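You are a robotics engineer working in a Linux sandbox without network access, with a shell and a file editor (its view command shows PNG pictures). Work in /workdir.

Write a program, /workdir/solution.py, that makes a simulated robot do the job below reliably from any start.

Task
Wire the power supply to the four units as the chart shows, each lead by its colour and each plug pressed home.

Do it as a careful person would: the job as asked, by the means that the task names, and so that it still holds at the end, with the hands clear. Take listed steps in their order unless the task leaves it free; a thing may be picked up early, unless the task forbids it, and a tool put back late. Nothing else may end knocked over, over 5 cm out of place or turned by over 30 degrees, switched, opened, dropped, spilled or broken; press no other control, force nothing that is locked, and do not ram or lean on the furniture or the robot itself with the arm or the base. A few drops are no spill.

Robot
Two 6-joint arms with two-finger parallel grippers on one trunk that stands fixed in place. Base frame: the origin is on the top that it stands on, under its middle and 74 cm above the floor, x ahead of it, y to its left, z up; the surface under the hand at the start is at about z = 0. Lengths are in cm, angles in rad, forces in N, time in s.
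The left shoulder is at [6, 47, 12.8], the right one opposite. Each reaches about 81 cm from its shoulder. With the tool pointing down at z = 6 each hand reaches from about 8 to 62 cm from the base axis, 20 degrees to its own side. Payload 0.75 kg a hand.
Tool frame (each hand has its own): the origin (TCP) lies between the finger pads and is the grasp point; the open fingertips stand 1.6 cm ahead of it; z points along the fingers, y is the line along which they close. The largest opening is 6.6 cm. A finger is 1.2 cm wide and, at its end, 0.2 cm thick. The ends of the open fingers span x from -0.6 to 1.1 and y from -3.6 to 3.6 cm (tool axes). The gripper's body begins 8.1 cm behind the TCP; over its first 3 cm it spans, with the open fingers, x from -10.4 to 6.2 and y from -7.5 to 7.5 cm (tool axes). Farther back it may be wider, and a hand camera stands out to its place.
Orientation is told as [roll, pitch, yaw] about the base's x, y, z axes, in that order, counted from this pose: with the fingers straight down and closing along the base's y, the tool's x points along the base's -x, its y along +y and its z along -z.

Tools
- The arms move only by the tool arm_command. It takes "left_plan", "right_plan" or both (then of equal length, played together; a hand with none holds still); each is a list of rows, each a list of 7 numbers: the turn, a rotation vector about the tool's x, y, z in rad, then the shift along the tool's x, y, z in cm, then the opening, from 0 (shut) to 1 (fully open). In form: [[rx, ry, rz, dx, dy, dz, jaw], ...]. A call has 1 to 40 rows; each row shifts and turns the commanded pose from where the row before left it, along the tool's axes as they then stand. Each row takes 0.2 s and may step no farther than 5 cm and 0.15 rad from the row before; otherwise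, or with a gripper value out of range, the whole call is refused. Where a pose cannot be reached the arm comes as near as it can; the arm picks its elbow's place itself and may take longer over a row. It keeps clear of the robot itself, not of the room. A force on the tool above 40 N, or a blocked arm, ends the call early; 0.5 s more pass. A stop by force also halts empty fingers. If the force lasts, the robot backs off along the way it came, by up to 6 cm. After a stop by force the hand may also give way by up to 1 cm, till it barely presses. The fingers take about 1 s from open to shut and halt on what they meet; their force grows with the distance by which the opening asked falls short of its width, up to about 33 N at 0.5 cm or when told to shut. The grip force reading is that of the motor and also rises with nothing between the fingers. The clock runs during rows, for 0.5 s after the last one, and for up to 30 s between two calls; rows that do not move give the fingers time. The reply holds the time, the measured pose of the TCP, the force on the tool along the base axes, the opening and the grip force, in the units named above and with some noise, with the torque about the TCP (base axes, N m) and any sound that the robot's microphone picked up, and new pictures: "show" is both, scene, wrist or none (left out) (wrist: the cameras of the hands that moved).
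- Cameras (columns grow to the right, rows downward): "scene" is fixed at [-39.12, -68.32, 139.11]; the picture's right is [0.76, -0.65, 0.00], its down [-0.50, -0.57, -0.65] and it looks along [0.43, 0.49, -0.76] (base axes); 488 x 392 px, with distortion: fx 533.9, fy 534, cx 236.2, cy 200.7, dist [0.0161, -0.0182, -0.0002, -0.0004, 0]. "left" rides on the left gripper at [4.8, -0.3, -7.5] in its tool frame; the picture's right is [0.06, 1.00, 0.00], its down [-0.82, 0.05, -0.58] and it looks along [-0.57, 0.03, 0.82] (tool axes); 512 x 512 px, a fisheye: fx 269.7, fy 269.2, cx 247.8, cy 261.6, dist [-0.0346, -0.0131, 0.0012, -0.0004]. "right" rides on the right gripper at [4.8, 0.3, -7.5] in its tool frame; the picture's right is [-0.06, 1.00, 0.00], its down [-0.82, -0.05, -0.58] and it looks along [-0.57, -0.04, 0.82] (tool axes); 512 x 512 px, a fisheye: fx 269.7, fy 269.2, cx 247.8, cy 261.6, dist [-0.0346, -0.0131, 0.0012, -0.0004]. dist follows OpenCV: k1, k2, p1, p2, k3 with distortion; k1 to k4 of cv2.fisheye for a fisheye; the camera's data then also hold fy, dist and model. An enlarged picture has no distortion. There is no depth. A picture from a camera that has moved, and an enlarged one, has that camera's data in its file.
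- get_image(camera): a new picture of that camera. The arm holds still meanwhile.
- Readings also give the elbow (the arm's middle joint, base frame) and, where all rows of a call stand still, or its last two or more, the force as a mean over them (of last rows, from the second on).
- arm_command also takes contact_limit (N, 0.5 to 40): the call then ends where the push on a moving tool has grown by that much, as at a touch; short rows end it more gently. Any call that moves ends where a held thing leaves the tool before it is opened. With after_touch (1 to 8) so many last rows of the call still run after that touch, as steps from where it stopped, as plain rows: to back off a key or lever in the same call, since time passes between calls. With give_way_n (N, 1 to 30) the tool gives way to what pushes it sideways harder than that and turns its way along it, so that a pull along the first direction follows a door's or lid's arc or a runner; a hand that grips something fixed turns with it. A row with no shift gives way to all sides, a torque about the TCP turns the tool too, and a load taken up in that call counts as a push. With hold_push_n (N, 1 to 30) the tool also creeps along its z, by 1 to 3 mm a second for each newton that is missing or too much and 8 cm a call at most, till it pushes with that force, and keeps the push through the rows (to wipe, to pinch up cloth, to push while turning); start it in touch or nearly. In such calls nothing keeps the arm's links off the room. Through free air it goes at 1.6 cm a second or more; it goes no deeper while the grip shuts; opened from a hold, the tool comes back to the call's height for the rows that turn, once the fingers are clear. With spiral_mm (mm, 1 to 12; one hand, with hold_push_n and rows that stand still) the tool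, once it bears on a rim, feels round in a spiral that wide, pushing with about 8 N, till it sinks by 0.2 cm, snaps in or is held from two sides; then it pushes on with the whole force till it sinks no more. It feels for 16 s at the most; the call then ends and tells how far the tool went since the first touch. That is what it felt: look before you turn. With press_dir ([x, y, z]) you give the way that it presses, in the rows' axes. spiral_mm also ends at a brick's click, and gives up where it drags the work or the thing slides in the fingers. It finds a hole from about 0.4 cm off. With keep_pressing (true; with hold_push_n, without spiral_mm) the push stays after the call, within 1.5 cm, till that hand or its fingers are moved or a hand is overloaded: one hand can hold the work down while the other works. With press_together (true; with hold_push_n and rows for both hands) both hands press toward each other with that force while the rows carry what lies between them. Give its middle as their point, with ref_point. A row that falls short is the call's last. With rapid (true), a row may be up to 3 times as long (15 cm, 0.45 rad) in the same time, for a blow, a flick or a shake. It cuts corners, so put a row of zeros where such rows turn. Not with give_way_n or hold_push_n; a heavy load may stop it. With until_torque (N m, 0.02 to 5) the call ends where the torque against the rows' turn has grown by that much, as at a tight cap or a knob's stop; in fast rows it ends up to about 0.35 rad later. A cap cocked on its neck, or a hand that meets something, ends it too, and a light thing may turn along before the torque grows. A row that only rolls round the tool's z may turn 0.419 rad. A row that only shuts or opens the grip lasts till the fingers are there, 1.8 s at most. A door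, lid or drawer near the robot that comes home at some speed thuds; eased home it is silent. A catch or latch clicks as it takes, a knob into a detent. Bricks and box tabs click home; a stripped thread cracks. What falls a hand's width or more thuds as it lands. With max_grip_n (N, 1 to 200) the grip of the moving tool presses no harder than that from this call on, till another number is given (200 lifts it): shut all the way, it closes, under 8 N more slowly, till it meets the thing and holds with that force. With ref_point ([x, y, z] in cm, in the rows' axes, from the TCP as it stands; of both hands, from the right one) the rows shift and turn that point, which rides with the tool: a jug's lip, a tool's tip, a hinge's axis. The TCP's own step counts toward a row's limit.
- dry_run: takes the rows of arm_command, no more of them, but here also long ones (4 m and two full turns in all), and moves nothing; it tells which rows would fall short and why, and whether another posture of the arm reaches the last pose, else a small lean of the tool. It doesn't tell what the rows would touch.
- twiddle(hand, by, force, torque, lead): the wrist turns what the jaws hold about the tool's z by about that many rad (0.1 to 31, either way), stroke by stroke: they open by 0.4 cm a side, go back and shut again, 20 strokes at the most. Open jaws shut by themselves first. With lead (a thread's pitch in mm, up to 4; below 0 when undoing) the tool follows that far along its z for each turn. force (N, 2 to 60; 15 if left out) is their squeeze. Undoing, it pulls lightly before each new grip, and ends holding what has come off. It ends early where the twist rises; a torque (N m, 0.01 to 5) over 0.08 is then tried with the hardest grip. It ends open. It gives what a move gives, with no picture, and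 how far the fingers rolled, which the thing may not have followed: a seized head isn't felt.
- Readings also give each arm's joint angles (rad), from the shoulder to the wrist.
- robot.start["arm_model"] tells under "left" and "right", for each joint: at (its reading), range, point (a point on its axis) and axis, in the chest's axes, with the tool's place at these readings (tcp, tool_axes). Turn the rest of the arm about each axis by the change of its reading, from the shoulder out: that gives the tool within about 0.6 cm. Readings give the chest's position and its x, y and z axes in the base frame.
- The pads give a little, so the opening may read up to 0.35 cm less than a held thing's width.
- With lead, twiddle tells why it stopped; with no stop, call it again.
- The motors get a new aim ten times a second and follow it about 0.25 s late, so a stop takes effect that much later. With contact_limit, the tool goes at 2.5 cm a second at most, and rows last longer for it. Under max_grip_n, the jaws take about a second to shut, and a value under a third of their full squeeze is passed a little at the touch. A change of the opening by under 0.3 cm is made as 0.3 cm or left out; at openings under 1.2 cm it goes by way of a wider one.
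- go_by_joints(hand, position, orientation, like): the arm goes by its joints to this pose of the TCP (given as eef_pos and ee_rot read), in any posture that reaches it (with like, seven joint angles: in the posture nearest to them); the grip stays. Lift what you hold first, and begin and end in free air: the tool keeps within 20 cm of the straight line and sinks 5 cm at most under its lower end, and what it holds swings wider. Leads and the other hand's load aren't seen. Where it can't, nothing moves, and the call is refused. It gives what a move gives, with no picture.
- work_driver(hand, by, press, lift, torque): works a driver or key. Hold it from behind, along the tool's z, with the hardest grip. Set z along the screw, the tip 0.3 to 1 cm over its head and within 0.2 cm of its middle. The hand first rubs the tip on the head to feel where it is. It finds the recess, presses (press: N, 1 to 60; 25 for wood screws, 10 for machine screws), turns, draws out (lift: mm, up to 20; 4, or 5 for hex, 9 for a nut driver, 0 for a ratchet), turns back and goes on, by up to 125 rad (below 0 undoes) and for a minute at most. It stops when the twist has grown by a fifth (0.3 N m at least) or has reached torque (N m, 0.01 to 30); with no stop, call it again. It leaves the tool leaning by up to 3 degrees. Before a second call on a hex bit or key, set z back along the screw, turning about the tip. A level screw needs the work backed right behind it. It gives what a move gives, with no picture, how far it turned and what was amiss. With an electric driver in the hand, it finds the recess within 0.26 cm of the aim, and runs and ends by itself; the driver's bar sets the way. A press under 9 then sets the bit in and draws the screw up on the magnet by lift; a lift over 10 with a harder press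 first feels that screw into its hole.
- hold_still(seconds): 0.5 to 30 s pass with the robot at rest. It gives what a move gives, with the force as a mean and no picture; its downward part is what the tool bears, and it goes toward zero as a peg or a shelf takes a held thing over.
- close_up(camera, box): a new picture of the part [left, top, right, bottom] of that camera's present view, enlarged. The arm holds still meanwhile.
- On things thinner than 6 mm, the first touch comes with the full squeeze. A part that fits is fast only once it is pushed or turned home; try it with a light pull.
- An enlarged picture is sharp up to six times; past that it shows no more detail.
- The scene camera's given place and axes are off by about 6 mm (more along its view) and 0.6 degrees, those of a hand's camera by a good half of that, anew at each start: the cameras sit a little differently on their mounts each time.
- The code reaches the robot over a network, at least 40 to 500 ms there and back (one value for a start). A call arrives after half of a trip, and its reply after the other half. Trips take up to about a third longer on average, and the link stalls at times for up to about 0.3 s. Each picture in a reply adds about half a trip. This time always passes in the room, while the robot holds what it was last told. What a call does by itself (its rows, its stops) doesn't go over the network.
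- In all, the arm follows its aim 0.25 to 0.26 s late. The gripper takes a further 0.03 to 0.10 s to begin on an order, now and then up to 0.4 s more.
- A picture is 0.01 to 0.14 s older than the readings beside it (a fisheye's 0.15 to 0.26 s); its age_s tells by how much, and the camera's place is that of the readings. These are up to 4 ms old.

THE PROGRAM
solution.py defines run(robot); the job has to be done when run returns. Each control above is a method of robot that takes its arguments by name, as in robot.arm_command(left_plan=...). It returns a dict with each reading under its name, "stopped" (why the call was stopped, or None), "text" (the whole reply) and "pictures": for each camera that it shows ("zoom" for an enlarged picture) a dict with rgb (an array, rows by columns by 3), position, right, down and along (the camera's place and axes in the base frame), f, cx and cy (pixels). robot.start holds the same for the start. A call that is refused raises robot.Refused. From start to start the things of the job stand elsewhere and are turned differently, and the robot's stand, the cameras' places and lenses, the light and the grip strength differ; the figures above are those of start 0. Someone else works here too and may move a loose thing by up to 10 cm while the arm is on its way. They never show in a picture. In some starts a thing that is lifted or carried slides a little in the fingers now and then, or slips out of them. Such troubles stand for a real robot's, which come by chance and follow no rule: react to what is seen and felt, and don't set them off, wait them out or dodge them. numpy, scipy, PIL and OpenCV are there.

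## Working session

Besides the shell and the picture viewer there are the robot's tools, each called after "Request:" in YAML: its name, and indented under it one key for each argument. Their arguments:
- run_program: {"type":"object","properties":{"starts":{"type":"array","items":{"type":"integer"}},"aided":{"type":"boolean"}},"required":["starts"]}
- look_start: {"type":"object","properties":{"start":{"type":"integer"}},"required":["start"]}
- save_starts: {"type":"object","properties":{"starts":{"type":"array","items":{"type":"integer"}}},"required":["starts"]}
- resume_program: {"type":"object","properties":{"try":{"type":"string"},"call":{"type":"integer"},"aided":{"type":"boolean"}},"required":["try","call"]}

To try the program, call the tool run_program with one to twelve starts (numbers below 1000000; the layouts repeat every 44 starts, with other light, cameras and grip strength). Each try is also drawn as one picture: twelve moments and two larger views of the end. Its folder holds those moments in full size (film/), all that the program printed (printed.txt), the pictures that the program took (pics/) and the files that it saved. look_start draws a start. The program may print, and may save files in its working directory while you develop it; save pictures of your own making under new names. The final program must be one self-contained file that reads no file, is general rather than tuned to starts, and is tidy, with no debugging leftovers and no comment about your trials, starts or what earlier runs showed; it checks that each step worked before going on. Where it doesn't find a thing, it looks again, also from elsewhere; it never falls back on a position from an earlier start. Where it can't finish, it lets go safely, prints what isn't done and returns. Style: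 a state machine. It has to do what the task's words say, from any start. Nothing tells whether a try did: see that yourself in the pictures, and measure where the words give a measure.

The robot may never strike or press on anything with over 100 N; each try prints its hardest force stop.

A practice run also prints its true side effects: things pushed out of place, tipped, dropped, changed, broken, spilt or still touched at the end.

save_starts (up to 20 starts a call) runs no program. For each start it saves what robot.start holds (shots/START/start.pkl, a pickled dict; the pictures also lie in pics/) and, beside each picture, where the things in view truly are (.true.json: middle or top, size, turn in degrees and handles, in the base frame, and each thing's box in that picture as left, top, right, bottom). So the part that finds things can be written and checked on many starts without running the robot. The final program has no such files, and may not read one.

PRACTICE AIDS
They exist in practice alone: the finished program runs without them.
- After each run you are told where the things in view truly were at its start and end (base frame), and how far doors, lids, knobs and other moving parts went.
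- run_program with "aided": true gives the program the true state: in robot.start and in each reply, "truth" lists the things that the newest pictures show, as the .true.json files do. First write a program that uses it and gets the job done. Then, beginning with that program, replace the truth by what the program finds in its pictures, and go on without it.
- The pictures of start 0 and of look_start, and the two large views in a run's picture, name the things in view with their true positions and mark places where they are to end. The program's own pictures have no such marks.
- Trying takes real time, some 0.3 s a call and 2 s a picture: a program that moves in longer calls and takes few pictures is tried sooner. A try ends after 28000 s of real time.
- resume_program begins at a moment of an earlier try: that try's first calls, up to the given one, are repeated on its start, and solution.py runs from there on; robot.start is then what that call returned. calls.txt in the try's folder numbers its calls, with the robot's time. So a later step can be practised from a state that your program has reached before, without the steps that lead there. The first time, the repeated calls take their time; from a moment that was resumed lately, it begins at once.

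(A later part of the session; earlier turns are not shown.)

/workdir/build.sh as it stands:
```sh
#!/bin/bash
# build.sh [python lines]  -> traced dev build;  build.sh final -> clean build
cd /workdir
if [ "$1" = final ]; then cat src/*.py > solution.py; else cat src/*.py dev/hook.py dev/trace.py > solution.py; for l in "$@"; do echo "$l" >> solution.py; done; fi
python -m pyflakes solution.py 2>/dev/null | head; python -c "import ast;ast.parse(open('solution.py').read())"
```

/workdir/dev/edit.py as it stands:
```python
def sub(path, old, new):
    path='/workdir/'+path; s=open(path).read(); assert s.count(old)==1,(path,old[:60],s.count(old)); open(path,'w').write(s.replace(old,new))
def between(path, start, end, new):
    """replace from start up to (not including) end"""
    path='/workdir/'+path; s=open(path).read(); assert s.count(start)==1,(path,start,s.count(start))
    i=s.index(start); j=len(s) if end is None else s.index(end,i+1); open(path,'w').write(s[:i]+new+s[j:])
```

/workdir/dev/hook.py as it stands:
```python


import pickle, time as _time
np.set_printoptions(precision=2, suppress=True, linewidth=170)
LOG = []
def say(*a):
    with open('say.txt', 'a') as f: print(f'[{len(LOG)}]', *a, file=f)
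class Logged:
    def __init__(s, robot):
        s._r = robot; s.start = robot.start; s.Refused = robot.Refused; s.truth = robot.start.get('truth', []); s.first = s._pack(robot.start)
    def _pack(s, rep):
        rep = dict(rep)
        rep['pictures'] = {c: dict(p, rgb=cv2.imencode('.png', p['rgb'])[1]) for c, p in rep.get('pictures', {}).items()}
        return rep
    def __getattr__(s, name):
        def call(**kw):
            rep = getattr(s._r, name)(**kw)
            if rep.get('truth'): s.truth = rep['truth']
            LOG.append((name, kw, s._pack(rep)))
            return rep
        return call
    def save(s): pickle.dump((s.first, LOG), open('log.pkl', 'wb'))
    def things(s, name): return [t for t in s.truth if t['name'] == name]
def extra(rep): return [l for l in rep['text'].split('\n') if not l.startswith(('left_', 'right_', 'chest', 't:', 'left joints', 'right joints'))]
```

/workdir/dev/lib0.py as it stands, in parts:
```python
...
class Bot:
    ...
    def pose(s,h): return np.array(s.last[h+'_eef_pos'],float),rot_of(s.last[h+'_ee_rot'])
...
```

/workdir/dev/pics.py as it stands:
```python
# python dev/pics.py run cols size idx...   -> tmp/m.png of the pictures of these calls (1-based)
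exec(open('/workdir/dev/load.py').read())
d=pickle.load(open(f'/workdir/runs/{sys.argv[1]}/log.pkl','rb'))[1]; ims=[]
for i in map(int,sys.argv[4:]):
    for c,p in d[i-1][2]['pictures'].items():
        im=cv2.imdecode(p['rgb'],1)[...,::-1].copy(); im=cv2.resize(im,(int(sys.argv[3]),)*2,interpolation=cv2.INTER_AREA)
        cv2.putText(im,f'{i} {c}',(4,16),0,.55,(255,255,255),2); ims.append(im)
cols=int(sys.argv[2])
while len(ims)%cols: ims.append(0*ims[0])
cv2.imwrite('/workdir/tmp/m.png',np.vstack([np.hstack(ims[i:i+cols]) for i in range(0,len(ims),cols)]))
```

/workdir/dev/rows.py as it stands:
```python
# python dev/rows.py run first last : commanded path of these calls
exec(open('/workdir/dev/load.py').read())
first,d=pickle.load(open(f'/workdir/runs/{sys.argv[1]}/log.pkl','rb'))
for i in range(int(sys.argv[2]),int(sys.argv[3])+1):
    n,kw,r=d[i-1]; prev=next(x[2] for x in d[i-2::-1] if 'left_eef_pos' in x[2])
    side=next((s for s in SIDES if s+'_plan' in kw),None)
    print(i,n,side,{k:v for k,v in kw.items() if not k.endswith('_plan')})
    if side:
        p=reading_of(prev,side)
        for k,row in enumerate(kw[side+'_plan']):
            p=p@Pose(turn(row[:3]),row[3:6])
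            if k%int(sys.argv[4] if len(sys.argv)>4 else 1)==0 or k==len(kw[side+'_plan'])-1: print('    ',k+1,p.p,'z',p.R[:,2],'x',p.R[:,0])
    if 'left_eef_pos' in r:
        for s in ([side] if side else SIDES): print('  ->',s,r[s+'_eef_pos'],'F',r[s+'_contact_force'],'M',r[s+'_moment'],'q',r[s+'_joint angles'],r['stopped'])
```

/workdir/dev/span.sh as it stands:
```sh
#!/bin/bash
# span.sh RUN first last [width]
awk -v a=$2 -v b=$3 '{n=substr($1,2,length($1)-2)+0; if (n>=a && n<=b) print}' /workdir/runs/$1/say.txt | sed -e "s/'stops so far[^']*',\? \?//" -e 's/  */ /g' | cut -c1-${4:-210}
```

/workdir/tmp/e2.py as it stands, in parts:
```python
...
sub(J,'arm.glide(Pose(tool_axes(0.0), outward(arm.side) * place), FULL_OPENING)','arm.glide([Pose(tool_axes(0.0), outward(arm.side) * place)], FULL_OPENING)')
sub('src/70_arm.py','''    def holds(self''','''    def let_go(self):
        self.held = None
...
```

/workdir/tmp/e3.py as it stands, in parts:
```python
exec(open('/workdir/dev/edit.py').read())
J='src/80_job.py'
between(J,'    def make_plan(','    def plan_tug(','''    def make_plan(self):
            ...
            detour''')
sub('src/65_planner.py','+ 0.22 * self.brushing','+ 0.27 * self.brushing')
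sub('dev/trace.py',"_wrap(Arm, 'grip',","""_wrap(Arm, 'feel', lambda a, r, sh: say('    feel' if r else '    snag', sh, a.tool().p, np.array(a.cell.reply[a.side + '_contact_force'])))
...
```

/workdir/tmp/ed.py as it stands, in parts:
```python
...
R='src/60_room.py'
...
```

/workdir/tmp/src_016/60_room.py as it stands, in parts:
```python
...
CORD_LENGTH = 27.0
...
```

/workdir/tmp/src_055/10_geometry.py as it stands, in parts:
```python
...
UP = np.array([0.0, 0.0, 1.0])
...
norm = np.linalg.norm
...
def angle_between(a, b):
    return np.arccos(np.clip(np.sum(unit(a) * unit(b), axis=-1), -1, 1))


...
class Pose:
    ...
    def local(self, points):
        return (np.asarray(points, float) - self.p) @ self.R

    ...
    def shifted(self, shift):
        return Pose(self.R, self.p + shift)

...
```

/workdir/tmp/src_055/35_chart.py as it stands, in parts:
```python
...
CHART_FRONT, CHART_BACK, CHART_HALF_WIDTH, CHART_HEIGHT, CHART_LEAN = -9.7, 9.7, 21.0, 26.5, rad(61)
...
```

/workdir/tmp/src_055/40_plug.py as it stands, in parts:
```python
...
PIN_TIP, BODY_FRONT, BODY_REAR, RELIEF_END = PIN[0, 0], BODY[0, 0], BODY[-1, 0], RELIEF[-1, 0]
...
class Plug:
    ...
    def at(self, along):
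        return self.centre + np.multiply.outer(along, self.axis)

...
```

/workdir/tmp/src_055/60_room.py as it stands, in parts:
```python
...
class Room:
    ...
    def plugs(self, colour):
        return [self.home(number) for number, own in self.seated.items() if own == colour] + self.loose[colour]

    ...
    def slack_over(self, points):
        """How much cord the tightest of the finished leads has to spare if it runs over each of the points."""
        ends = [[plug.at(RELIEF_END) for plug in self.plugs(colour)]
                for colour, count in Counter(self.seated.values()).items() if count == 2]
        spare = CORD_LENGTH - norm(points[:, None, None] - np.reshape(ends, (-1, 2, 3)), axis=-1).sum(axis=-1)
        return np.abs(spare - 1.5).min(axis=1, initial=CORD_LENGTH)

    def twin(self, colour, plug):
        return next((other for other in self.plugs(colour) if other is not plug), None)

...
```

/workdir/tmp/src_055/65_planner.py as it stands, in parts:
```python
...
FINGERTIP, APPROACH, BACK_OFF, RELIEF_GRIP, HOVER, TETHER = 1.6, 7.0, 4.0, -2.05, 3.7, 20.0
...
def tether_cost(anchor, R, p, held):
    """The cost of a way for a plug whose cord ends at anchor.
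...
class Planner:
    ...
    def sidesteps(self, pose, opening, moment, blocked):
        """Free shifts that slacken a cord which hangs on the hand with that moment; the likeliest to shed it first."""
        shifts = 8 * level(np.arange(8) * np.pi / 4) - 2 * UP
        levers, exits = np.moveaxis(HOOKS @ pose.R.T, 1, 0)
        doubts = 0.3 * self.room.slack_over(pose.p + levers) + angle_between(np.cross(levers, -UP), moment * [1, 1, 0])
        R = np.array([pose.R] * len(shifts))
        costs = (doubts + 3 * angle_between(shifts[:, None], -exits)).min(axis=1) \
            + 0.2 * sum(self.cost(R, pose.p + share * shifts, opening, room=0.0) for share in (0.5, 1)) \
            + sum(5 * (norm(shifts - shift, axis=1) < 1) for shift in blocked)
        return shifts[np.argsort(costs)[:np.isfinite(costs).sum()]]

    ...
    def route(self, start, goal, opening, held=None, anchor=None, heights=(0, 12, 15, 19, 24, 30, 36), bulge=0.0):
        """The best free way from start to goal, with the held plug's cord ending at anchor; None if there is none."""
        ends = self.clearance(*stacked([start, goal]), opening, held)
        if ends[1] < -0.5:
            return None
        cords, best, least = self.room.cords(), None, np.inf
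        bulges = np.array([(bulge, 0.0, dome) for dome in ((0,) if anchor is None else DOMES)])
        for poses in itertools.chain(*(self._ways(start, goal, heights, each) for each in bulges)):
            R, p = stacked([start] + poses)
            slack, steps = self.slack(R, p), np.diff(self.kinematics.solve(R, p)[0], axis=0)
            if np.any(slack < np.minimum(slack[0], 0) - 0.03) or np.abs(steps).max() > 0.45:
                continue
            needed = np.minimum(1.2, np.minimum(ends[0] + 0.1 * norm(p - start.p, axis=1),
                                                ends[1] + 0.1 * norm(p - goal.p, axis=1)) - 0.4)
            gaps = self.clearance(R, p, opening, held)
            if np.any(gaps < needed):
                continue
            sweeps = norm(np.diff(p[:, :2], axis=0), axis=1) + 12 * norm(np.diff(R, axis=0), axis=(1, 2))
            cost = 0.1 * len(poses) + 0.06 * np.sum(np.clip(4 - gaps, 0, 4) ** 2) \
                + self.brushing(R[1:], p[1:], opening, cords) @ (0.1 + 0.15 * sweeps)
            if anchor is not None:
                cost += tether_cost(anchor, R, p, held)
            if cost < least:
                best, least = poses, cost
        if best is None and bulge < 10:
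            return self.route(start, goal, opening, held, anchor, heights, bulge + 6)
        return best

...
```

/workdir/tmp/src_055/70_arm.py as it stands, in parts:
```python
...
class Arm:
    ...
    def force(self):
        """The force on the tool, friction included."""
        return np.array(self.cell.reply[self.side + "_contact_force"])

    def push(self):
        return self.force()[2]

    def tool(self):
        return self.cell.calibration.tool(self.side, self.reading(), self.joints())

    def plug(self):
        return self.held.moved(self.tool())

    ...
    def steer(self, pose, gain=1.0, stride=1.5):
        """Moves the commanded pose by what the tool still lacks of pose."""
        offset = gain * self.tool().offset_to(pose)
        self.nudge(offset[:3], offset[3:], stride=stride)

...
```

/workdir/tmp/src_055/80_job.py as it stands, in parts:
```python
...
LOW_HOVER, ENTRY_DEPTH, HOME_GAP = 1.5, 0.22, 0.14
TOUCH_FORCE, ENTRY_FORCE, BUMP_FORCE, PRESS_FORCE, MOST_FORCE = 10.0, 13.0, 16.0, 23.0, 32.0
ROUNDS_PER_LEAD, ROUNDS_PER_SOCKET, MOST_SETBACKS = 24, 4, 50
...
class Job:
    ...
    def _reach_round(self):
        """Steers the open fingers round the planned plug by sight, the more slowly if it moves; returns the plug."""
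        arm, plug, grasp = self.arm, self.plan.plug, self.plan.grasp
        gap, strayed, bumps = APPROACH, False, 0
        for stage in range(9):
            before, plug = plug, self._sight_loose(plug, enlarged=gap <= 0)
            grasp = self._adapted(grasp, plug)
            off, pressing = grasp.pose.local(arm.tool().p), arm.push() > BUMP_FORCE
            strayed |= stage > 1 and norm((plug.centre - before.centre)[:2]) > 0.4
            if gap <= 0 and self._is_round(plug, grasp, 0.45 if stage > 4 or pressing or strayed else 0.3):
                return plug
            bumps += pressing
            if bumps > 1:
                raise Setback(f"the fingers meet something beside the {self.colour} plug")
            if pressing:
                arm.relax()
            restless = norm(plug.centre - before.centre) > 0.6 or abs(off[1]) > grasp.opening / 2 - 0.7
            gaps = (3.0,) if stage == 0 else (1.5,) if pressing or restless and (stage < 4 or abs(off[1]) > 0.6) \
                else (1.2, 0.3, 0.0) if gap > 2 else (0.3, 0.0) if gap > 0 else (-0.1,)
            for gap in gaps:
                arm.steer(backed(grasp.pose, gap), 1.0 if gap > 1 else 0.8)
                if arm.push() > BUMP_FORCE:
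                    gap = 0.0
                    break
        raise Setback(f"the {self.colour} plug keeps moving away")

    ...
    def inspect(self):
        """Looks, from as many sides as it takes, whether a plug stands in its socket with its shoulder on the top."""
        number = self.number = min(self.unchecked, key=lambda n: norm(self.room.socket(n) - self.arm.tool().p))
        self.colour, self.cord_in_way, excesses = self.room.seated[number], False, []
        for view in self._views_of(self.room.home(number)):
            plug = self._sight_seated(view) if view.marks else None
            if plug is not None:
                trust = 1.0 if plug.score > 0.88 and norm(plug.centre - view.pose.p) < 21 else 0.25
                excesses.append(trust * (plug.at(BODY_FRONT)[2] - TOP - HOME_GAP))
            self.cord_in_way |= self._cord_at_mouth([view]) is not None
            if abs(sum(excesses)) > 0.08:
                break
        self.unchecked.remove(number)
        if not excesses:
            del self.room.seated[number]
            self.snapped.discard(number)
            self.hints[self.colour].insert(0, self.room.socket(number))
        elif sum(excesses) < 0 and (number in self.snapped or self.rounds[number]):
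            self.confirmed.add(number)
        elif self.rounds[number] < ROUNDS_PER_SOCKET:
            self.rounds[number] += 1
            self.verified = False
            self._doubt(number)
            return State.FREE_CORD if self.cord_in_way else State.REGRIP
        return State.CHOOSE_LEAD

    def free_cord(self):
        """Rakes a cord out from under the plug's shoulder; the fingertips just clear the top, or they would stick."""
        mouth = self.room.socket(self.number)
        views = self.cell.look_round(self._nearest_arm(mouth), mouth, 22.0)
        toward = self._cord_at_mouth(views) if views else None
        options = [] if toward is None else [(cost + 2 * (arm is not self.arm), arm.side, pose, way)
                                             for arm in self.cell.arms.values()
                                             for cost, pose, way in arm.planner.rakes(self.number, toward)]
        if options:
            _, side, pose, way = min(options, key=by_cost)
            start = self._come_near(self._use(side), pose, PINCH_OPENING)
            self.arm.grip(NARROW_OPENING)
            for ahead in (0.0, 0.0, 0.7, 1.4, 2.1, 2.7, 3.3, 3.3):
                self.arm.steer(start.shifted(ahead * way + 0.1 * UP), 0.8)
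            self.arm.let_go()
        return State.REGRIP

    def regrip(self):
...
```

```bash
cd /workdir && dev/span.sh 055_start115 452 464 190 | sed 's/TRUE.*//' ; echo; dev/span.sh 055_start115 474 506 150 | sed 's/TRUE.*//' | grep -v look; echo; dev/span.sh 055_start100 310 322 200
```

```text
[453] feel [0. 0. 6.] [46.04 26.08 13.3 ] [ 0.7 -0.7 -7.3]
[453] == choose_lead red t=661 wall=1793
[453] == verify red t=661 wall=1793
[455] look left marks 14 tool [44.65 23.88 22.64] resid [ 0.05 0.07 -0.03]
[457] look left marks 15 tool [35.27 12.57 26.47] resid [-0. -0. 0.]
[457] == choose_lead red t=667 wall=1803
[457] == inspect red t=667 wall=1803
[459] look left marks 12 tool [29.85 5.93 14.03] resid [-0.02 0. 0.06]
[460] seated HEATER [34.11 3.05 6.01] ax[-0.05 0.01 -1. ] s0.96 gap 0.07 dist 19 
[462] feel [ 5.66 5.66 -2. ] [34.95 6.17 10.73] [ 8.7 -19. 0.7]
[463] feel [0. 0. 6.] [34.93 6.22 16.44] [-0.1 -2.8 -7.5]
[463] !! SETBACK inspect the left arm is held back []
[463] == recover yellow t=683 wall=1887
[463] == choose_lead yellow t=683 wall=1887
[463] == inspect yellow t=683 wall=1887

[475] seated LAMP [34.01 9.72 5.99] ax[-0.02 -0.02 -1. ] s0.97 gap 0.04 dist 19 
[475] == choose_lead red t=697 wall=1916
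[475] == inspect red t=697 wall=1916
[477] seated BRUSH [33.97 16.2 6.08] ax[ 0.02 0.05 -1. ] s0.97 gap 0.13 dist 22 
[480] seated BRUSH [34.09 16.18 6.15] ax[-0.04 0.03 -1. ] s0.94 gap 0.21 dist 19 
[483] seated BRUSH [34.05 16.1 6.07] ax[ 0. 0.1 -1. ] s0.96 gap 0.13 dist 19 
[483] cord at mouth 15 1
[486] seated BRUSH [33.99 16.11 6.13] ax[ 0.04 0.05 -1. ] s0.97 gap 0.18 dist 20 
[486] == free_cord green t=711 wall=1947
[490] cord at mouth -15 2
[496] steered [32.85 16.53 6.51] [0.05 0.01 0.06] [-0.2 -0.7 9. ]
[496] near [32.84 16.53 6.11] [ 0. 0. -1.] [-0.26 -0.97 0. ] [32.9 16.54 6.57] [-0.2 -0.7 9. ]
[497] grip 1.9 1.92 [32.96 16.51 6.5 ]
[498] steered [32.84 16.53 6.21] [ 0.11 -0.03 0.25] [ 2.8 -3.7 15.2]
[499] steered [32.84 16.53 6.21] [ 0.12 -0. 0.23] [ 2.3 -3. 15.1]
[500] steered [33.52 16.35 6.21] [-0.52 0.1 0.25] [-11.4 10.8 16.7]
[501] steered [34.2 16.17 6.21] [-0.97 0.09 0.2 ] [-19.9 17.9 22.2]
[502] !! SETBACK free_cord the left arm was stopped ['stopped in row 1 (left hand): the force on the tool passed its limit at 42 N (the readings are f
[502] == recover green t=739 wall=2054
[503] relax ["stopped in row 2 (left hand): the force on the tool changed by as much as was asked; the commanded pose now lies on the row's line, as f
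[504] grip 2.6 2.43 [33.34 16.21 6.59]
[506] feel [0. 0. 6.] [33.58 16.27 16.05] [ 1.4 0. -6.1]
[506] == choose_lead green t=746 wall=2088
[506] == inspect green t=746 wall=2088

[310] loose [19. 15.47 1.27] ax[ 0.21 -0.87 -0.44] s0.96 inhand [0.38 0.35 8.15] F 5.0 TRUE [19.1, 15.5, 1.1] y-153 t65 [25.8, 17.9, 6.0] y-60 t0
[312] loose [19.27 15.5 1.14] ax[ 0.04 -0.93 -0.36] s0.96 inhand [ 0.56 -0.15 4.8 ] F 3.8 TRUE [19.1, 15.5, 1.1] y-155 t65 [25.8, 17.9, 6.0] y-60 t0
[317] loose [19.46 15.17 1.15] ax[ 0.06 -0.9 -0.42] s0.93 inhand [ 0.41 -0.27 2.19] F 4.5 TRUE [19.3, 15.2, 1.1] y-164 t65 [25.8, 17.9, 6.0] y-60 t0
[320] loose [19.42 15.15 1.18] ax[ 0.05 -0.9 -0.42] s0.91 inhand [ 0.31 -0.37 1.94] F 15.2 TRUE [19.4, 15.2, 1.1] y-164 t65 [25.8, 17.9, 6.0] y-60 t0
[321] !! SETBACK pick the left arm was stopped ['stopped in row 1 (left hand): the force on the tool passed its limit at 46 N (the readings are from after the stop); the commanded pose is now the meas
[321] == recover green t=433 wall=1128
[322] relax ["stopped in row 2 (left hand): the force on the tool changed by as much as was asked; the commanded pose now lies on the row's line, as far along as the tool got"] [18.22 16.36 2.17] [-0.
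```

```bash
cd /workdir && python - <<'E'
import pickle,glob,re
import numpy as np
first,log=pickle.load(open('runs/055_start100/log.pkl','rb'))
for i in range(313,323):
    n,kw,r=log[i-1]
    if 'left_contact_force' in r: print(i,r['left_eef_pos'],r['left_contact_force'])
# force norms in pick steers and rakes
P=[];R=[]
for d in sorted(glob.glob('runs/04[4-9]*')+glob.glob('runs/05*')):
    try: first,log=pickle.load(open(d+'/log.pkl','rb'))
    except Exception: continue
    st=[(int(m[1]),m[2]) for m in (re.match(r'\[(\d+)\] == (\w+)',l) for l in open(d+'/say.txt')) if m]
    for (a,s),(b,_) in zip(st,st[1:]):
        if s not in('pick','free_cord'): continue
        F=[]
        for n,kw,r in log[a:b]:
            if n!='arm_command': continue
            side='left' if 'left_plan' in kw else 'right'
            if kw[side+'_plan'][-1][6]==0: break
            F.append(r[side+'_contact_force'])
        if not F: continue
        F=np.array(F)
        if s=='pick': P.append((np.linalg.norm(F,axis=1).max(),F[np.linalg.norm(F,axis=1).argmax()][2]))
        elif len(F)>8: print(d[5:],a,np.round(np.linalg.norm(F,axis=1)[-13:]).astype(int))
P=np.array(P); print(len(P),np.percentile(P[:,0],[50,75,90,95,98]),(P[:,0]>22).sum(),((P[:,0]>22)&(P[:,1]<16)).sum(),((P[:,0]>25)&(P[:,1]<16)).sum())
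E
python dev/pics.py 055_start115 3 450 459 465 490; python dev/rows.py 055_start115 461 461 2
```

```text
313 [16.87, 15.86, 2.95] [-2.0, -7.7, -7.7]
314 [16.95, 15.75, 2.93] [-2.0, -2.5, 3.7]
315 [17.18, 15.97, 2.27] [-0.9, 2.4, 4.5]
318 [17.2, 15.7, 2.18] [-8.5, 19.7, 15.2]
321 [17.24, 15.65, 2.23] [0.5, 0.0, 1.0]
322 [17.24, 15.62, 2.25] [-0.8, -0.1, -1.6]
044_start107 431 [20  4  6  4  8 21 23 10 36 23 23 27  8]
044_start107 486 [21  9  6  8 21 20 20 10 40 11 10 27  7]
044_start107 539 [13 20 15  4 11 15 14  8 37 11 15 27  7]
044_start107 599 [ 4 20 20  6  6 16 13 19 24 24 24 21 26]
044_start114 620 [ 5  7  6  5  5  3 15 11 11 10 10  7  7]
044_start45 544 [ 5  5  5  5  6  4 16  4 16  3  2  7  7]
044_start52 505 [ 4  4  6  5  5  5 12 10 13 11 12  8  7]
044_start61 502 [ 5  5  5  4  4  5 13 11 14 10 10  7  6]
045_start107 7 [ 9 10 22 23 25 27 26 26 24 24 21 28  7]
048_start66 6 [ 6 13 12 15 21 23 23 25 29  5  3  7  6]
050_start72 558 [ 5  5  4  7  8  7 12  6 15 10 13  7  7]
050_start91 380 [ 6  7  7 11  9 14 15 18 20 23 28 35  5]
050_start91 407 [ 6  9 12 15 17 20 20 21 23 11  3  7  6]
050_start91 461 [ 7  6  4  8 12 13 15 15 13  8  4 11  7]
050_start96 554 [ 3  5  9  9 10 11 11 13  6  4  4  8  7]
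052_start91 4 [ 6  6  7 14 15 15 13 13 14  6  2  8  7]
055_start100 411 [ 5  9 12 14 18 15 21 21 15 10 11  7  6]
055_start106 596 [ 6  6  6 12 15 18 16 23 20 11  2  7  7]
055_start115 486 [ 5  6  5  6  9 10  9  9 16 16 23 35  8]
554 [12.68285878 16.80394208 19.77650474 21.79889427 24.01052163] 26 21 6
461 arm_command left {}
     1 [29.68  5.37 14.47] z [ 0.34 -0.19 -0.92] x [-0.83  0.39 -0.39]
     3 [29.54  4.02 14.32] z [ 0.37 -0.09 -0.92] x [-0.91  0.16 -0.38]
     5 [29.42  2.65 14.21] z [ 0.38  0.02 -0.93] x [-0.92 -0.08 -0.38]
     7 [29.34  1.26 14.14] z [ 0.36  0.13 -0.93] x [-0.87 -0.31 -0.38]
     9 [29.3   0.28 13.77] z [ 0.32  0.2  -0.93] x [-0.8  -0.47 -0.38]
  -> left [32.36, 2.56, 13.08] F [-4.0, 33.0, -8.3] M [-0.16, -0.27, -0.68] q [1.185, 0.679, 0.0, 0.927, -0.396, 1.656, 1.707] None
```

View /workdir/tmp/m.png

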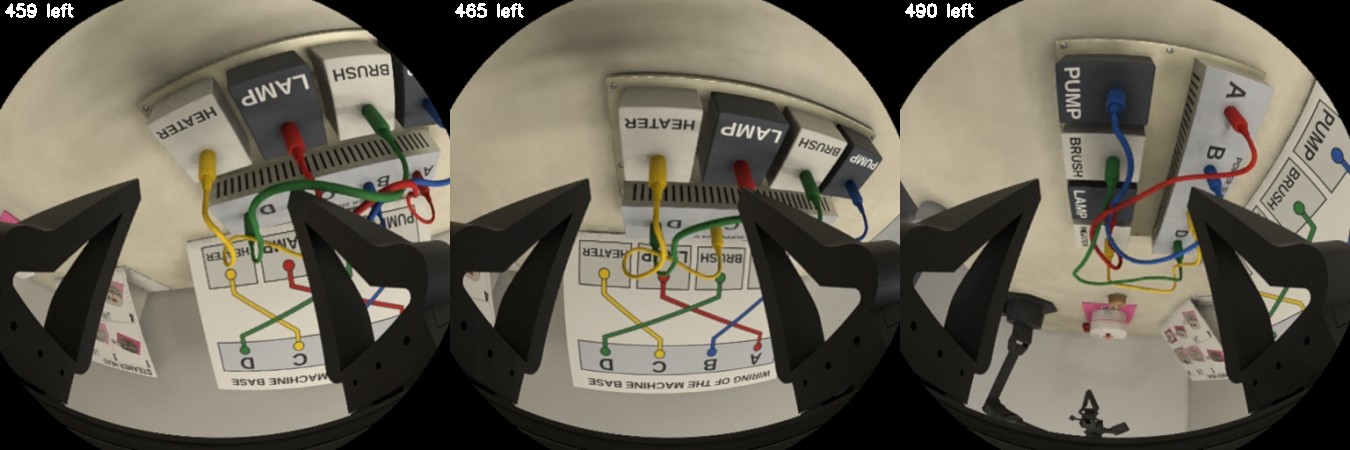

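```bash
cd /workdir && grep -n "def cord_between" -A16 src/60_room.py; grep -n "def cords" -A14 src/60_room.py; grep -n "def slack_over" -A12 src/60_room.py; grep -h "SETBACK.*\(held back\|limit\)" runs/04[4-9]*/say.txt runs/05*/say.txt | awk '{print $4,$8,$9}' | sort | uniq -c
```

```text
79:    def cords(self, colours=HUES):
80-        """The runs that the cords may take; the arch between two seated plugs may have flopped to either side."""
81-        runs = []
82-        for colour in colours:
83-            if len(self.plugs(colour)) == 2:
84-                run = cord_between(*self.plugs(colour))
85-                flops = turns_about(unit(run[-1] - run[0]), rad([-70, 0, 70]))
86-                runs += [run] if self.loose[colour] else list(run[0] + (run[1::2] - run[0]) @ flops)
87-        return runs
88-
89-    def slack_over(self, points):
90-        """How much cord the tightest of the finished leads has to spare if it runs over each of the points."""
91-        ends = [[plug.at(RELIEF_END) for plug in self.plugs(colour)]
92-                for colour, count in Counter(self.seated.values()).items() if count == 2]
93-        spare = CORD_LENGTH - norm(points[:, None, None] - np.reshape(ends, (-1, 2, 3)), axis=-1).sum(axis=-1)
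89:    def slack_over(self, points):
90-        """How much cord the tightest of the finished leads has to spare if it runs over each of the points."""
91-        ends = [[plug.at(RELIEF_END) for plug in self.plugs(colour)]
92-                for colour, count in Counter(self.seated.values()).items() if count == 2]
93-        spare = CORD_LENGTH - norm(points[:, None, None] - np.reshape(ends, (-1, 2, 3)), axis=-1).sum(axis=-1)
94-        return np.abs(spare - 1.5).min(axis=1, initial=CORD_LENGTH)
95-
96-    def twin(self, colour, plug):
97-        return next((other for other in self.plugs(colour) if other is not plug), None)
98-
99-    def foot_within(self, run, margin):
100-        """The foot of the base that stands inside the cord's loop or within margin of it; None if there is none."""
101-        for foot in self.calibration.base()(FEET):
      2 free_cord was stopped
      1 inspect is held
      1 pick was stopped
      3 relay is held
```

```bash
cd /workdir && diff -rq src tmp/src_055; python - <<'E'
exec(open('dev/edit.py').read())
between('src/60_room.py','    def slack_over(self, points):','    def twin(self','''    def spare_cord(self, points):
        """How much cord each of the finished leads has to spare if it runs over each of the points."""
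        ends = [[plug.at(RELIEF_END) for plug in self.plugs(colour)]
                for colour, count in Counter(self.seated.values()).items() if count == 2]
        return CORD_LENGTH - norm(points[:, None, None] - np.reshape(ends, (-1, 2, 3)), axis=-1).sum(axis=-1)

''')
sub('src/65_planner.py','''        doubts = 0.3 * self.room.slack_over(pose.p + levers) + angle_between(np.cross(levers, -UP), moment * [1, 1, 0])
''','''        slack = np.abs(self.room.spare_cord(pose.p + levers) - 1.5).min(axis=1, initial=CORD_LENGTH)
        doubts = 0.3 * slack + angle_between(np.cross(levers, -UP), moment * [1, 1, 0])
''')
sub('src/65_planner.py','''        """The best free way from start to goal, with the held plug's cord ending at anchor; None if there is none."""
''','''        """The best free way from start to goal, with the held plug's cord ending at anchor; None if there is none.

        Open fingers would hook a finished lead, so they keep from sweeping wherever its cord could reach."""
''')
sub('src/65_planner.py','''                cost += tether_cost(anchor, R, p, held)
''','''                cost += tether_cost(anchor, R, p, held)
            if held is None:
                cost += 0.3 * (self.room.spare_cord(p[1:] + FINGERTIP * R[1:, :, 2]) > -3).any(axis=1) @ sweeps
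''')
sub('src/80_job.py','if abs(sum(excesses)) > 0.08:','if abs(sum(excesses)) > 0.05:')
sub('src/80_job.py','''                self.arm.steer(start.shifted(ahead * way + 0.1 * UP), 0.8)
''','''                self.arm.steer(start.shifted(ahead * way + 0.1 * UP), 0.8)
                if norm(self.arm.force()) > RAKE_FORCE:
                    break
''')
sub('src/80_job.py','TOUCH_FORCE, ENTRY_FORCE, BUMP_FORCE, PRESS_FORCE, MOST_FORCE = 10.0, 13.0, 16.0, 23.0, 32.0','TOUCH_FORCE, ENTRY_FORCE, PRESS_FORCE, RAKE_FORCE, MOST_FORCE = 10.0, 13.0, 23.0, 27.0, 32.0')
sub('src/80_job.py','grasp.pose.local(arm.tool().p), arm.push() > BUMP_FORCE','grasp.pose.local(arm.tool().p), arm.has_bumped()')
sub('src/80_job.py','                if arm.push() > BUMP_FORCE:','                if arm.has_bumped():')
sub('src/70_arm.py','''    def tool(self):
''','''    def has_bumped(self):
        """Whether the force on the tool is more than the joints' friction accounts for."""
        return self.push() > 16.0 or norm(self.force()) > 25.0

    def tool(self):
''')
E
grep -n "BUMP_FORCE\|slack_over" src/*.py dev/trace.py; awk 'length>120' src/*.py; grep "snaps" runs/055_start115/say.txt | cut -c1-330; ./build.sh "RESUME=('055_start115', 457)" "_R=restore
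def restore(*a):
    job=_R(*a); job.snapped=set(job.room.seated); job.cell.strained=True; return job"
```

```text
[557] snaps [(28, 0), (120, 1), (148, 1), (193, 2), (211, 2), (253, 3), (289, 4), (334, 5), (337, 5), (373, 6), (411, 7), (453, 8), (457, 8), (463, 8), (469, 8), (475, 8), (506, 8), (516, 8), (521, 8), (532, 8), (537, 8), (545, 8), (552, 8), (556, 8)] wall 2244
```

Request:
resume_program:
  try: "055_start115"
  call: 457
  aided: true

```text
start 115: the program ran to its end; ended at 843 s after 133 calls; force stops 0; side effects: none; picture: runs/056_start115/film.png
truly, at the start (base frame, cm): red lead middle [49.1, -9.5, 0.3]; red plug middle [42.3, -5.3, 0.7], turned 64.0 degrees; red plug middle [40.4, -9.1, 0.7], turned 64.0 degrees; blue lead middle [29.8, 36.2, 0.3]; blue plug middle [20.8, 37.9, 0.7], turned 93.0 degrees; blue plug middle [21.0, 33.7, 0.7], turned 93.0 degrees; yellow lead middle [30.2, 23.8, 0.3]; yellow plug middle [21.4, 26.1, 0.7], turned 89.0 degrees; yellow plug middle [21.3, 21.9, 0.7], turned 89.0 degrees; green lead middle [43.5, -16.5, 0.3]; green plug middle [35.2, -20.4, 0.7], turned 128.0 degrees; green plug middle [37.7, -23.7, 0.7], turned 128.0 degrees; machine base middle [38.3, 12.2, 2.3], turned -90.0 degrees; new temperature probe middle [36.5, -33.3, 2.8], turned -90.0 degrees; probe holder middle [36.5, -33.3, 1.2], turned -90.0 degrees; wiring chart middle [63.8, 8.0, 13.3], turned -94.0 degrees
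truly, at the end (base frame, cm): red lead middle [38.0, 15.5, 10.7]; red plug middle [43.6, 22.2, 6.0], turned -21.0 degrees; red plug middle [34.1, 9.2, 6.0], turned 99.0 degrees; blue lead middle [37.6, 15.6, 11.7]; blue plug middle [43.5, 15.7, 6.0], turned -71.0 degrees; blue plug middle [34.2, 22.3, 6.0], turned 101.0 degrees; yellow lead middle [40.8, 3.2, 9.8]; yellow plug middle [34.0, 2.5, 6.0], turned -54.0 degrees; yellow plug middle [43.4, 9.0, 6.0], turned 91.0 degrees; green lead middle [37.0, 8.6, 12.5]; green plug middle [43.4, 2.4, 6.0], turned -165.0 degrees; green plug middle [34.1, 15.7, 6.0], turned -117.0 degrees; head cover middle [34.3, -53.5, 6.7], turned -90.0 degrees; new temperature probe middle [36.5, -33.3, 2.8], turned -90.0 degrees; probe holder middle [36.5, -33.3, 1.2], turned -90.0 degrees; scrap tray middle [27.7, -74.2, 1.1], turned -90.0 degrees
```

```bash
cd /workdir && d=$(ls runs | tail -1); echo $d; grep -E "== |seated |SETBACK|snag|Error" runs/$d/say.txt | sed -e 's/  */ /g' -e 's/TRUE.*//' -e 's/ax\[[^]]*\]//' -e 's/wall.*//' | grep -v "choose_lead\|== inspect" | cut -c1-120; python - <<E
import pickle,numpy as np
first,log=pickle.load(open('runs/$d/log.pkl','rb'))
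print([(len(kw.get('left_plan') or kw['right_plan']),int(max(np.linalg.norm(r[s+'_contact_force']) for s in('left','right')))) for n,kw,r in log if n=='arm_command'])
E
```

```text
056_start115
[4] seated LAMP [34.05 9.7 6.05]  s0.97 gap 0.10 dist 19 
[7] seated LAMP [34.02 9.71 6.09]  s0.97 gap 0.15 dist 19 
[10] seated LAMP [34.07 9.66 6.08]  s0.97 gap 0.14 dist 20 
[13] seated BRUSH [34.11 16.18 5.94]  s0.96 gap -0.00 dist 20 
[15] seated PUMP [33.95 22.84 6.13]  s0.97 gap 0.18 dist 18 
[18] seated PUMP [34.06 22.84 6.04]  s0.96 gap 0.09 dist 20 
[21] seated PUMP [34.07 22.81 6.12]  s0.96 gap 0.17 dist 20 
[24] seated PUMP [34.03 22.78 6.12]  s0.97 gap 0.18 dist 19 
[24] == free_cord blue t=702 
[28] == regrip blue t=710 
[31] seated PUMP [33.96 22.81 6.15]  s0.97 gap 0.21 dist 19 
[34] seated PUMP [33.98 22.85 6.06]  s0.97 gap 0.11 dist 15 
[39] seated PUMP [34.01 22.85 6.02]  s0.97 gap 0.08 dist 12 
[42] == press blue t=724 
[55] == release blue t=738 
[61] seated PUMP [33.95 22.86 5.97]  s0.96 gap 0.03 dist 17 
[64] seated A [43.37 22.83 6.05]  s0.97 gap 0.10 dist 20 
[67] seated A [43.39 22.86 6.29]  s0.97 gap 0.34 dist 20 
[67] == regrip red t=752 
[70] seated A [43.45 22.78 6.09]  s0.97 gap 0.14 dist 19 
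[73] seated A [43.41 22.82 6. ]  s0.97 gap 0.06 dist 16 
[78] seated A [43.4 22.84 5.99]  s0.97 gap 0.04 dist 12 
[81] == press red t=766 
[93] == release red t=779 
[99] seated A [43.41 22.84 6. ]  s0.97 gap 0.05 dist 17 
[101] seated B [43.43 16.29 5.96]  s0.96 gap 0.02 dist 21 
[103] seated C None dist 25 
[106] seated C [43.43 9.77 5.98]  s0.97 gap 0.04 dist 19 
[109] seated HEATER [34.09 3.07 6.05]  s0.97 gap 0.11 dist 19 
[112] seated HEATER [34.1 3.04 6.09]  s0.97 gap 0.14 dist 20 
[115] seated HEATER [34.03 3.14 6.02]  s0.97 gap 0.08 dist 19 
[117] seated D [43.87 3.27 5.88]  s0.97 gap 0.03 dist 26 
[122] seated D [43.36 3.03 6. ]  s0.97 gap 0.06 dist 19 
[122] == verify green t=820 
[129] seated HEATER [34.13 3.05 6.05]  s0.97 gap 0.10 dist 19 
[132] seated HEATER [34.05 3.14 6.05]  s0.97 gap 0.11 dist 19 
[132] == verify yellow t=838 
[132] == finish yellow t=838 
[(27, 7), (11, 7), (18, 7), (10, 7), (10, 6), (14, 6), (11, 7), (8, 10), (11, 6), (15, 5), (4, 6), (2, 6), (1, 5), (1, 6), (1, 5), (1, 6), (1, 6), (2, 8), (2, 14), (2, 20), (1, 23), (1, 25), (1, 33), (2, 27), (4, 38), (4, 30), (2, 34), (6, 9), (1, 8), (1, 6), (4, 7), (2, 7), (10, 7), (14, 5), (7, 15), (4, 17), (2, 14), (1, 14), (1, 10), (1, 6), (1, 7), (1, 6), (2, 9), (2, 14), (2, 22), (1, 26), (1, 31), (2, 29), (4, 33), (4, 31), (2, 36), (8, 8), (1, 9), (1, 6), (4, 8), (2, 6), (26, 6), (11, 8), (14, 6), (18, 18), (11, 6), (22, 18), (7, 18), (11, 15), (23, 6), (14, 17), (15, 10)]
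```

```bash
cd /workdir && ./build.sh final && wc solution.py && sed -n 1,40p solution.py && python - <<'E'
import ast,re,collections,builtins
src=open('/workdir/solution.py').read(); t=ast.parse(src)
words=collections.Counter()
for n in ast.walk(t):
    if isinstance(n,ast.Name) and isinstance(n.ctx,ast.Load): words[n.id]+=1
    if isinstance(n,ast.Attribute) and isinstance(n.ctx,ast.Load): words[n.attr]+=1
states={s.lower() for s in re.findall(r'    (\w+) = auto',src)}
for n in ast.walk(t):
    if isinstance(n,(ast.FunctionDef,ast.ClassDef)) and not words[n.name] and not n.name.startswith('__') and n.name not in states: print('unused def',n.name)
    if isinstance(n,(ast.Import,ast.ImportFrom)):
        for a in n.names:
            if not words[(a.asname or a.name)]: print('unused import',a.name)
    if isinstance(n,ast.Attribute) and isinstance(n.ctx,ast.Store) and not words[n.attr]: print('unused attr',n.attr)
top=set()
for n in t.body:
    for m in ast.walk(n) if isinstance(n,(ast.Assign,)) else ():
        if isinstance(m,ast.Name) and isinstance(m.ctx,ast.Store):
            top.add(m.id)
            if not words[m.id]: print('unused const',m.id)
    if isinstance(n,(ast.FunctionDef,ast.ClassDef)): top.add(n.name)
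    if isinstance(n,(ast.Import,ast.ImportFrom)): top|={a.asname or a.name for a in n.names}
def funcs(n):
    for m in n.body:
        if isinstance(m,ast.FunctionDef): yield m
        if isinstance(m,ast.ClassDef): yield from funcs(m)
for f in funcs(t):
    st={m.id for m in ast.walk(f) if isinstance(m,ast.Name) and isinstance(m.ctx,ast.Store)}|{m.arg for m in ast.walk(f) if isinstance(m,ast.arg)}|{m.name for m in ast.walk(f) if isinstance(m,(ast.FunctionDef,ast.ExceptHandler)) and m is not f and m.name}
    ld={m.id for m in ast.walk(f) if isinstance(m,ast.Name) and isinstance(m.ctx,ast.Load)}
    for x in st-ld-{'_','self','cls'}: print('unused local',f.name,x)
    for x in ld-st-top-set(dir(builtins)): print('undefined',f.name,x)
print(re.findall(r'(?i).*\b(?:debug|todo|trial|truth|start \d+|earlier run|open\(|imwrite|pickle).*',src))
E
grep -n "print(" solution.py
```

```text
  2856  17441 149684 solution.py
"""Wires the power supply to the four units as the chart shows. Lengths are in cm, angles in rad."""
import copy
import itertools
from collections import Counter, namedtuple
from contextlib import suppress
from enum import Enum, auto

import cv2
import numpy as np
from PIL import Image, ImageDraw, ImageFont
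from scipy import ndimage
from scipy.linalg import block_diag
from scipy.optimize import least_squares
from scipy.spatial.distance import cdist
from scipy.spatial.transform import Rotation

# ---------------------------------------------------------------- geometry

UP = np.array([0.0, 0.0, 1.0])
FINGERS_DOWN = np.diag([-1.0, 1.0, -1.0])
rad = np.radians
norm = np.linalg.norm


def unit(v):
    v = np.asarray(v, float)
    return v / (norm(v, axis=-1, keepdims=True) + 1e-12)


def turn(rotvec):
    return Rotation.from_rotvec(np.array(rotvec, float)).as_matrix()


def rotvec_of(R):
    return Rotation.from_matrix(R).as_rotvec()


def turns_about(axis, angles):
    return Rotation.from_rotvec(np.multiply.outer(angles, axis)).as_matrix()

unused const CHART_BACK
unused local colour_depth count
[]
2123:                print(f"{state.name}: {setback}")
2673:            print(f"PRESS: {setback}")
2845:                print(f"Not done: socket {name} has no plug that is seen to be home.")
```

```bash
cd /workdir && grep -n "CHART_BACK" -B2 -A2 src/*.py; grep -n "def colour_depth" -A22 src/20_view.py; grep -n "ImageFont" src/*.py; grep -n "def to_chart" -A10 src/60_room.py
```

```text
src/35_chart.py-6-CHART_DOTS = np.array([(x, y, z) for y, z in ((0.6, 18.2), (-6.15, 6.0)) for x in (-14.1, -4.7, 4.7, 14.1)])
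src/35_chart.py-7-DOT_SPACING = 9.4
src/35_chart.py:8:CHART_FRONT, CHART_BACK, CHART_HALF_WIDTH, CHART_HEIGHT, CHART_LEAN = -9.7, 9.7, 21.0, 26.5, rad(61)
src/35_chart.py-9-
src/35_chart.py-10-
43:    def colour_depth(self, colour):
44-        """For each pixel, how many pixels it lies inside (above 0) or outside a patch of that colour."""
45-        if colour not in self._outlines:
46-            tinted = cv2.GaussianBlur(self.rgb.astype(np.float32), (0, 0), 0.6 if self.fisheye else 1.0) / self.light
47-            r, g, b = np.moveaxis(tinted / (tinted.max(axis=2, keepdims=True) + 0.05), 2, 0)
48-            hue = complex(*HUES[colour])
49-            ratio = ((r - g) + 1j * ((r + g) / 2 - b)) / hue
50-            share = ratio.real - 2 * np.maximum(np.abs(ratio.imag) - 0.16, 0)
51-            share = cv2.resize(share.astype(np.float32), None, fx=2, fy=2)
52-            inside = (share > 0.52).astype(np.uint8)
53-            inside = cv2.morphologyEx(inside, cv2.MORPH_OPEN, np.ones((3, 3), np.uint8))
54-            holes, count = ndimage.label(inside == 0)
55-            inside[(np.bincount(holes.ravel()) < 60)[holes]] = 1
56-            depth = np.where(inside, cv2.distanceTransform(inside, cv2.DIST_L2, 5) - 0.5,
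57-                             0.5 - np.minimum(cv2.distanceTransform(1 - inside, cv2.DIST_L2, 5), 400))
58-            self._outlines[colour] = cv2.resize(depth / 2, tuple(self.size), interpolation=cv2.INTER_AREA)
59-        return self._outlines[colour]
60-
61-    def uncovered(self, colour, pixels, margin=None):
62-        """Whether the pixels are clear of the leads of the other colours, which may hide this one."""
63-        margin = (0 if self.fisheye else 3) if margin is None else margin
64-        return np.all([self.sample(self.colour_depth(other), pixels, -999) < -margin
65-                       for other in HUES if other != colour], axis=0)
src/10_geometry.py:10:from PIL import Image, ImageDraw, ImageFont
src/30_base.py:23:    font, letters = ImageFont.load_default(100), []
118:    def to_chart(self, points):
119-        """Until the chart has been seen, all the space behind the base is kept free for it."""
120-        chart = self.chart or self.calibration.base() @ Pose(p=[0, BLOCKS[1, 1, 1] - CHART_FRONT, 0])
121-        x, y, z = np.moveaxis(chart.local(points), -1, 0)
122-        face = np.maximum(z * np.cos(CHART_LEAN) - (y - CHART_FRONT) * np.sin(CHART_LEAN), z - CHART_HEIGHT)
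123-        return beyond(np.stack([np.abs(x) - CHART_HALF_WIDTH * (1 if self.chart else 2), face], axis=-1))
124-
125-    def to_cords(self, points, colours=HUES):
126-        return cdist(points, np.concatenate(self.cords(colours) + [np.full((1, 3), 1e3)])).min(axis=1)
127-
128-    def distance(self, points, but=None):
```

```bash
cd /workdir && python - <<'E'
exec(open('dev/edit.py').read())
sub('src/35_chart.py','CHART_FRONT, CHART_BACK, CHART_HALF_WIDTH, CHART_HEIGHT, CHART_LEAN = -9.7, 9.7, 21.0','CHART_FRONT, CHART_HALF_WIDTH, CHART_HEIGHT, CHART_LEAN = -9.7, 21.0')
sub('src/20_view.py','holes, count = ndimage.label(inside == 0)','holes = ndimage.label(inside == 0)[0]')
E
./build.sh final && rm -rf tmp/src_057 && cp -r src tmp/src_057 && python -c "import solution; print('imports')" && rm -rf __pycache__ && md5sum solution.py
```

```text
imports
754a83f73f5d0eb450bc9e0859118dc2  solution.py
```

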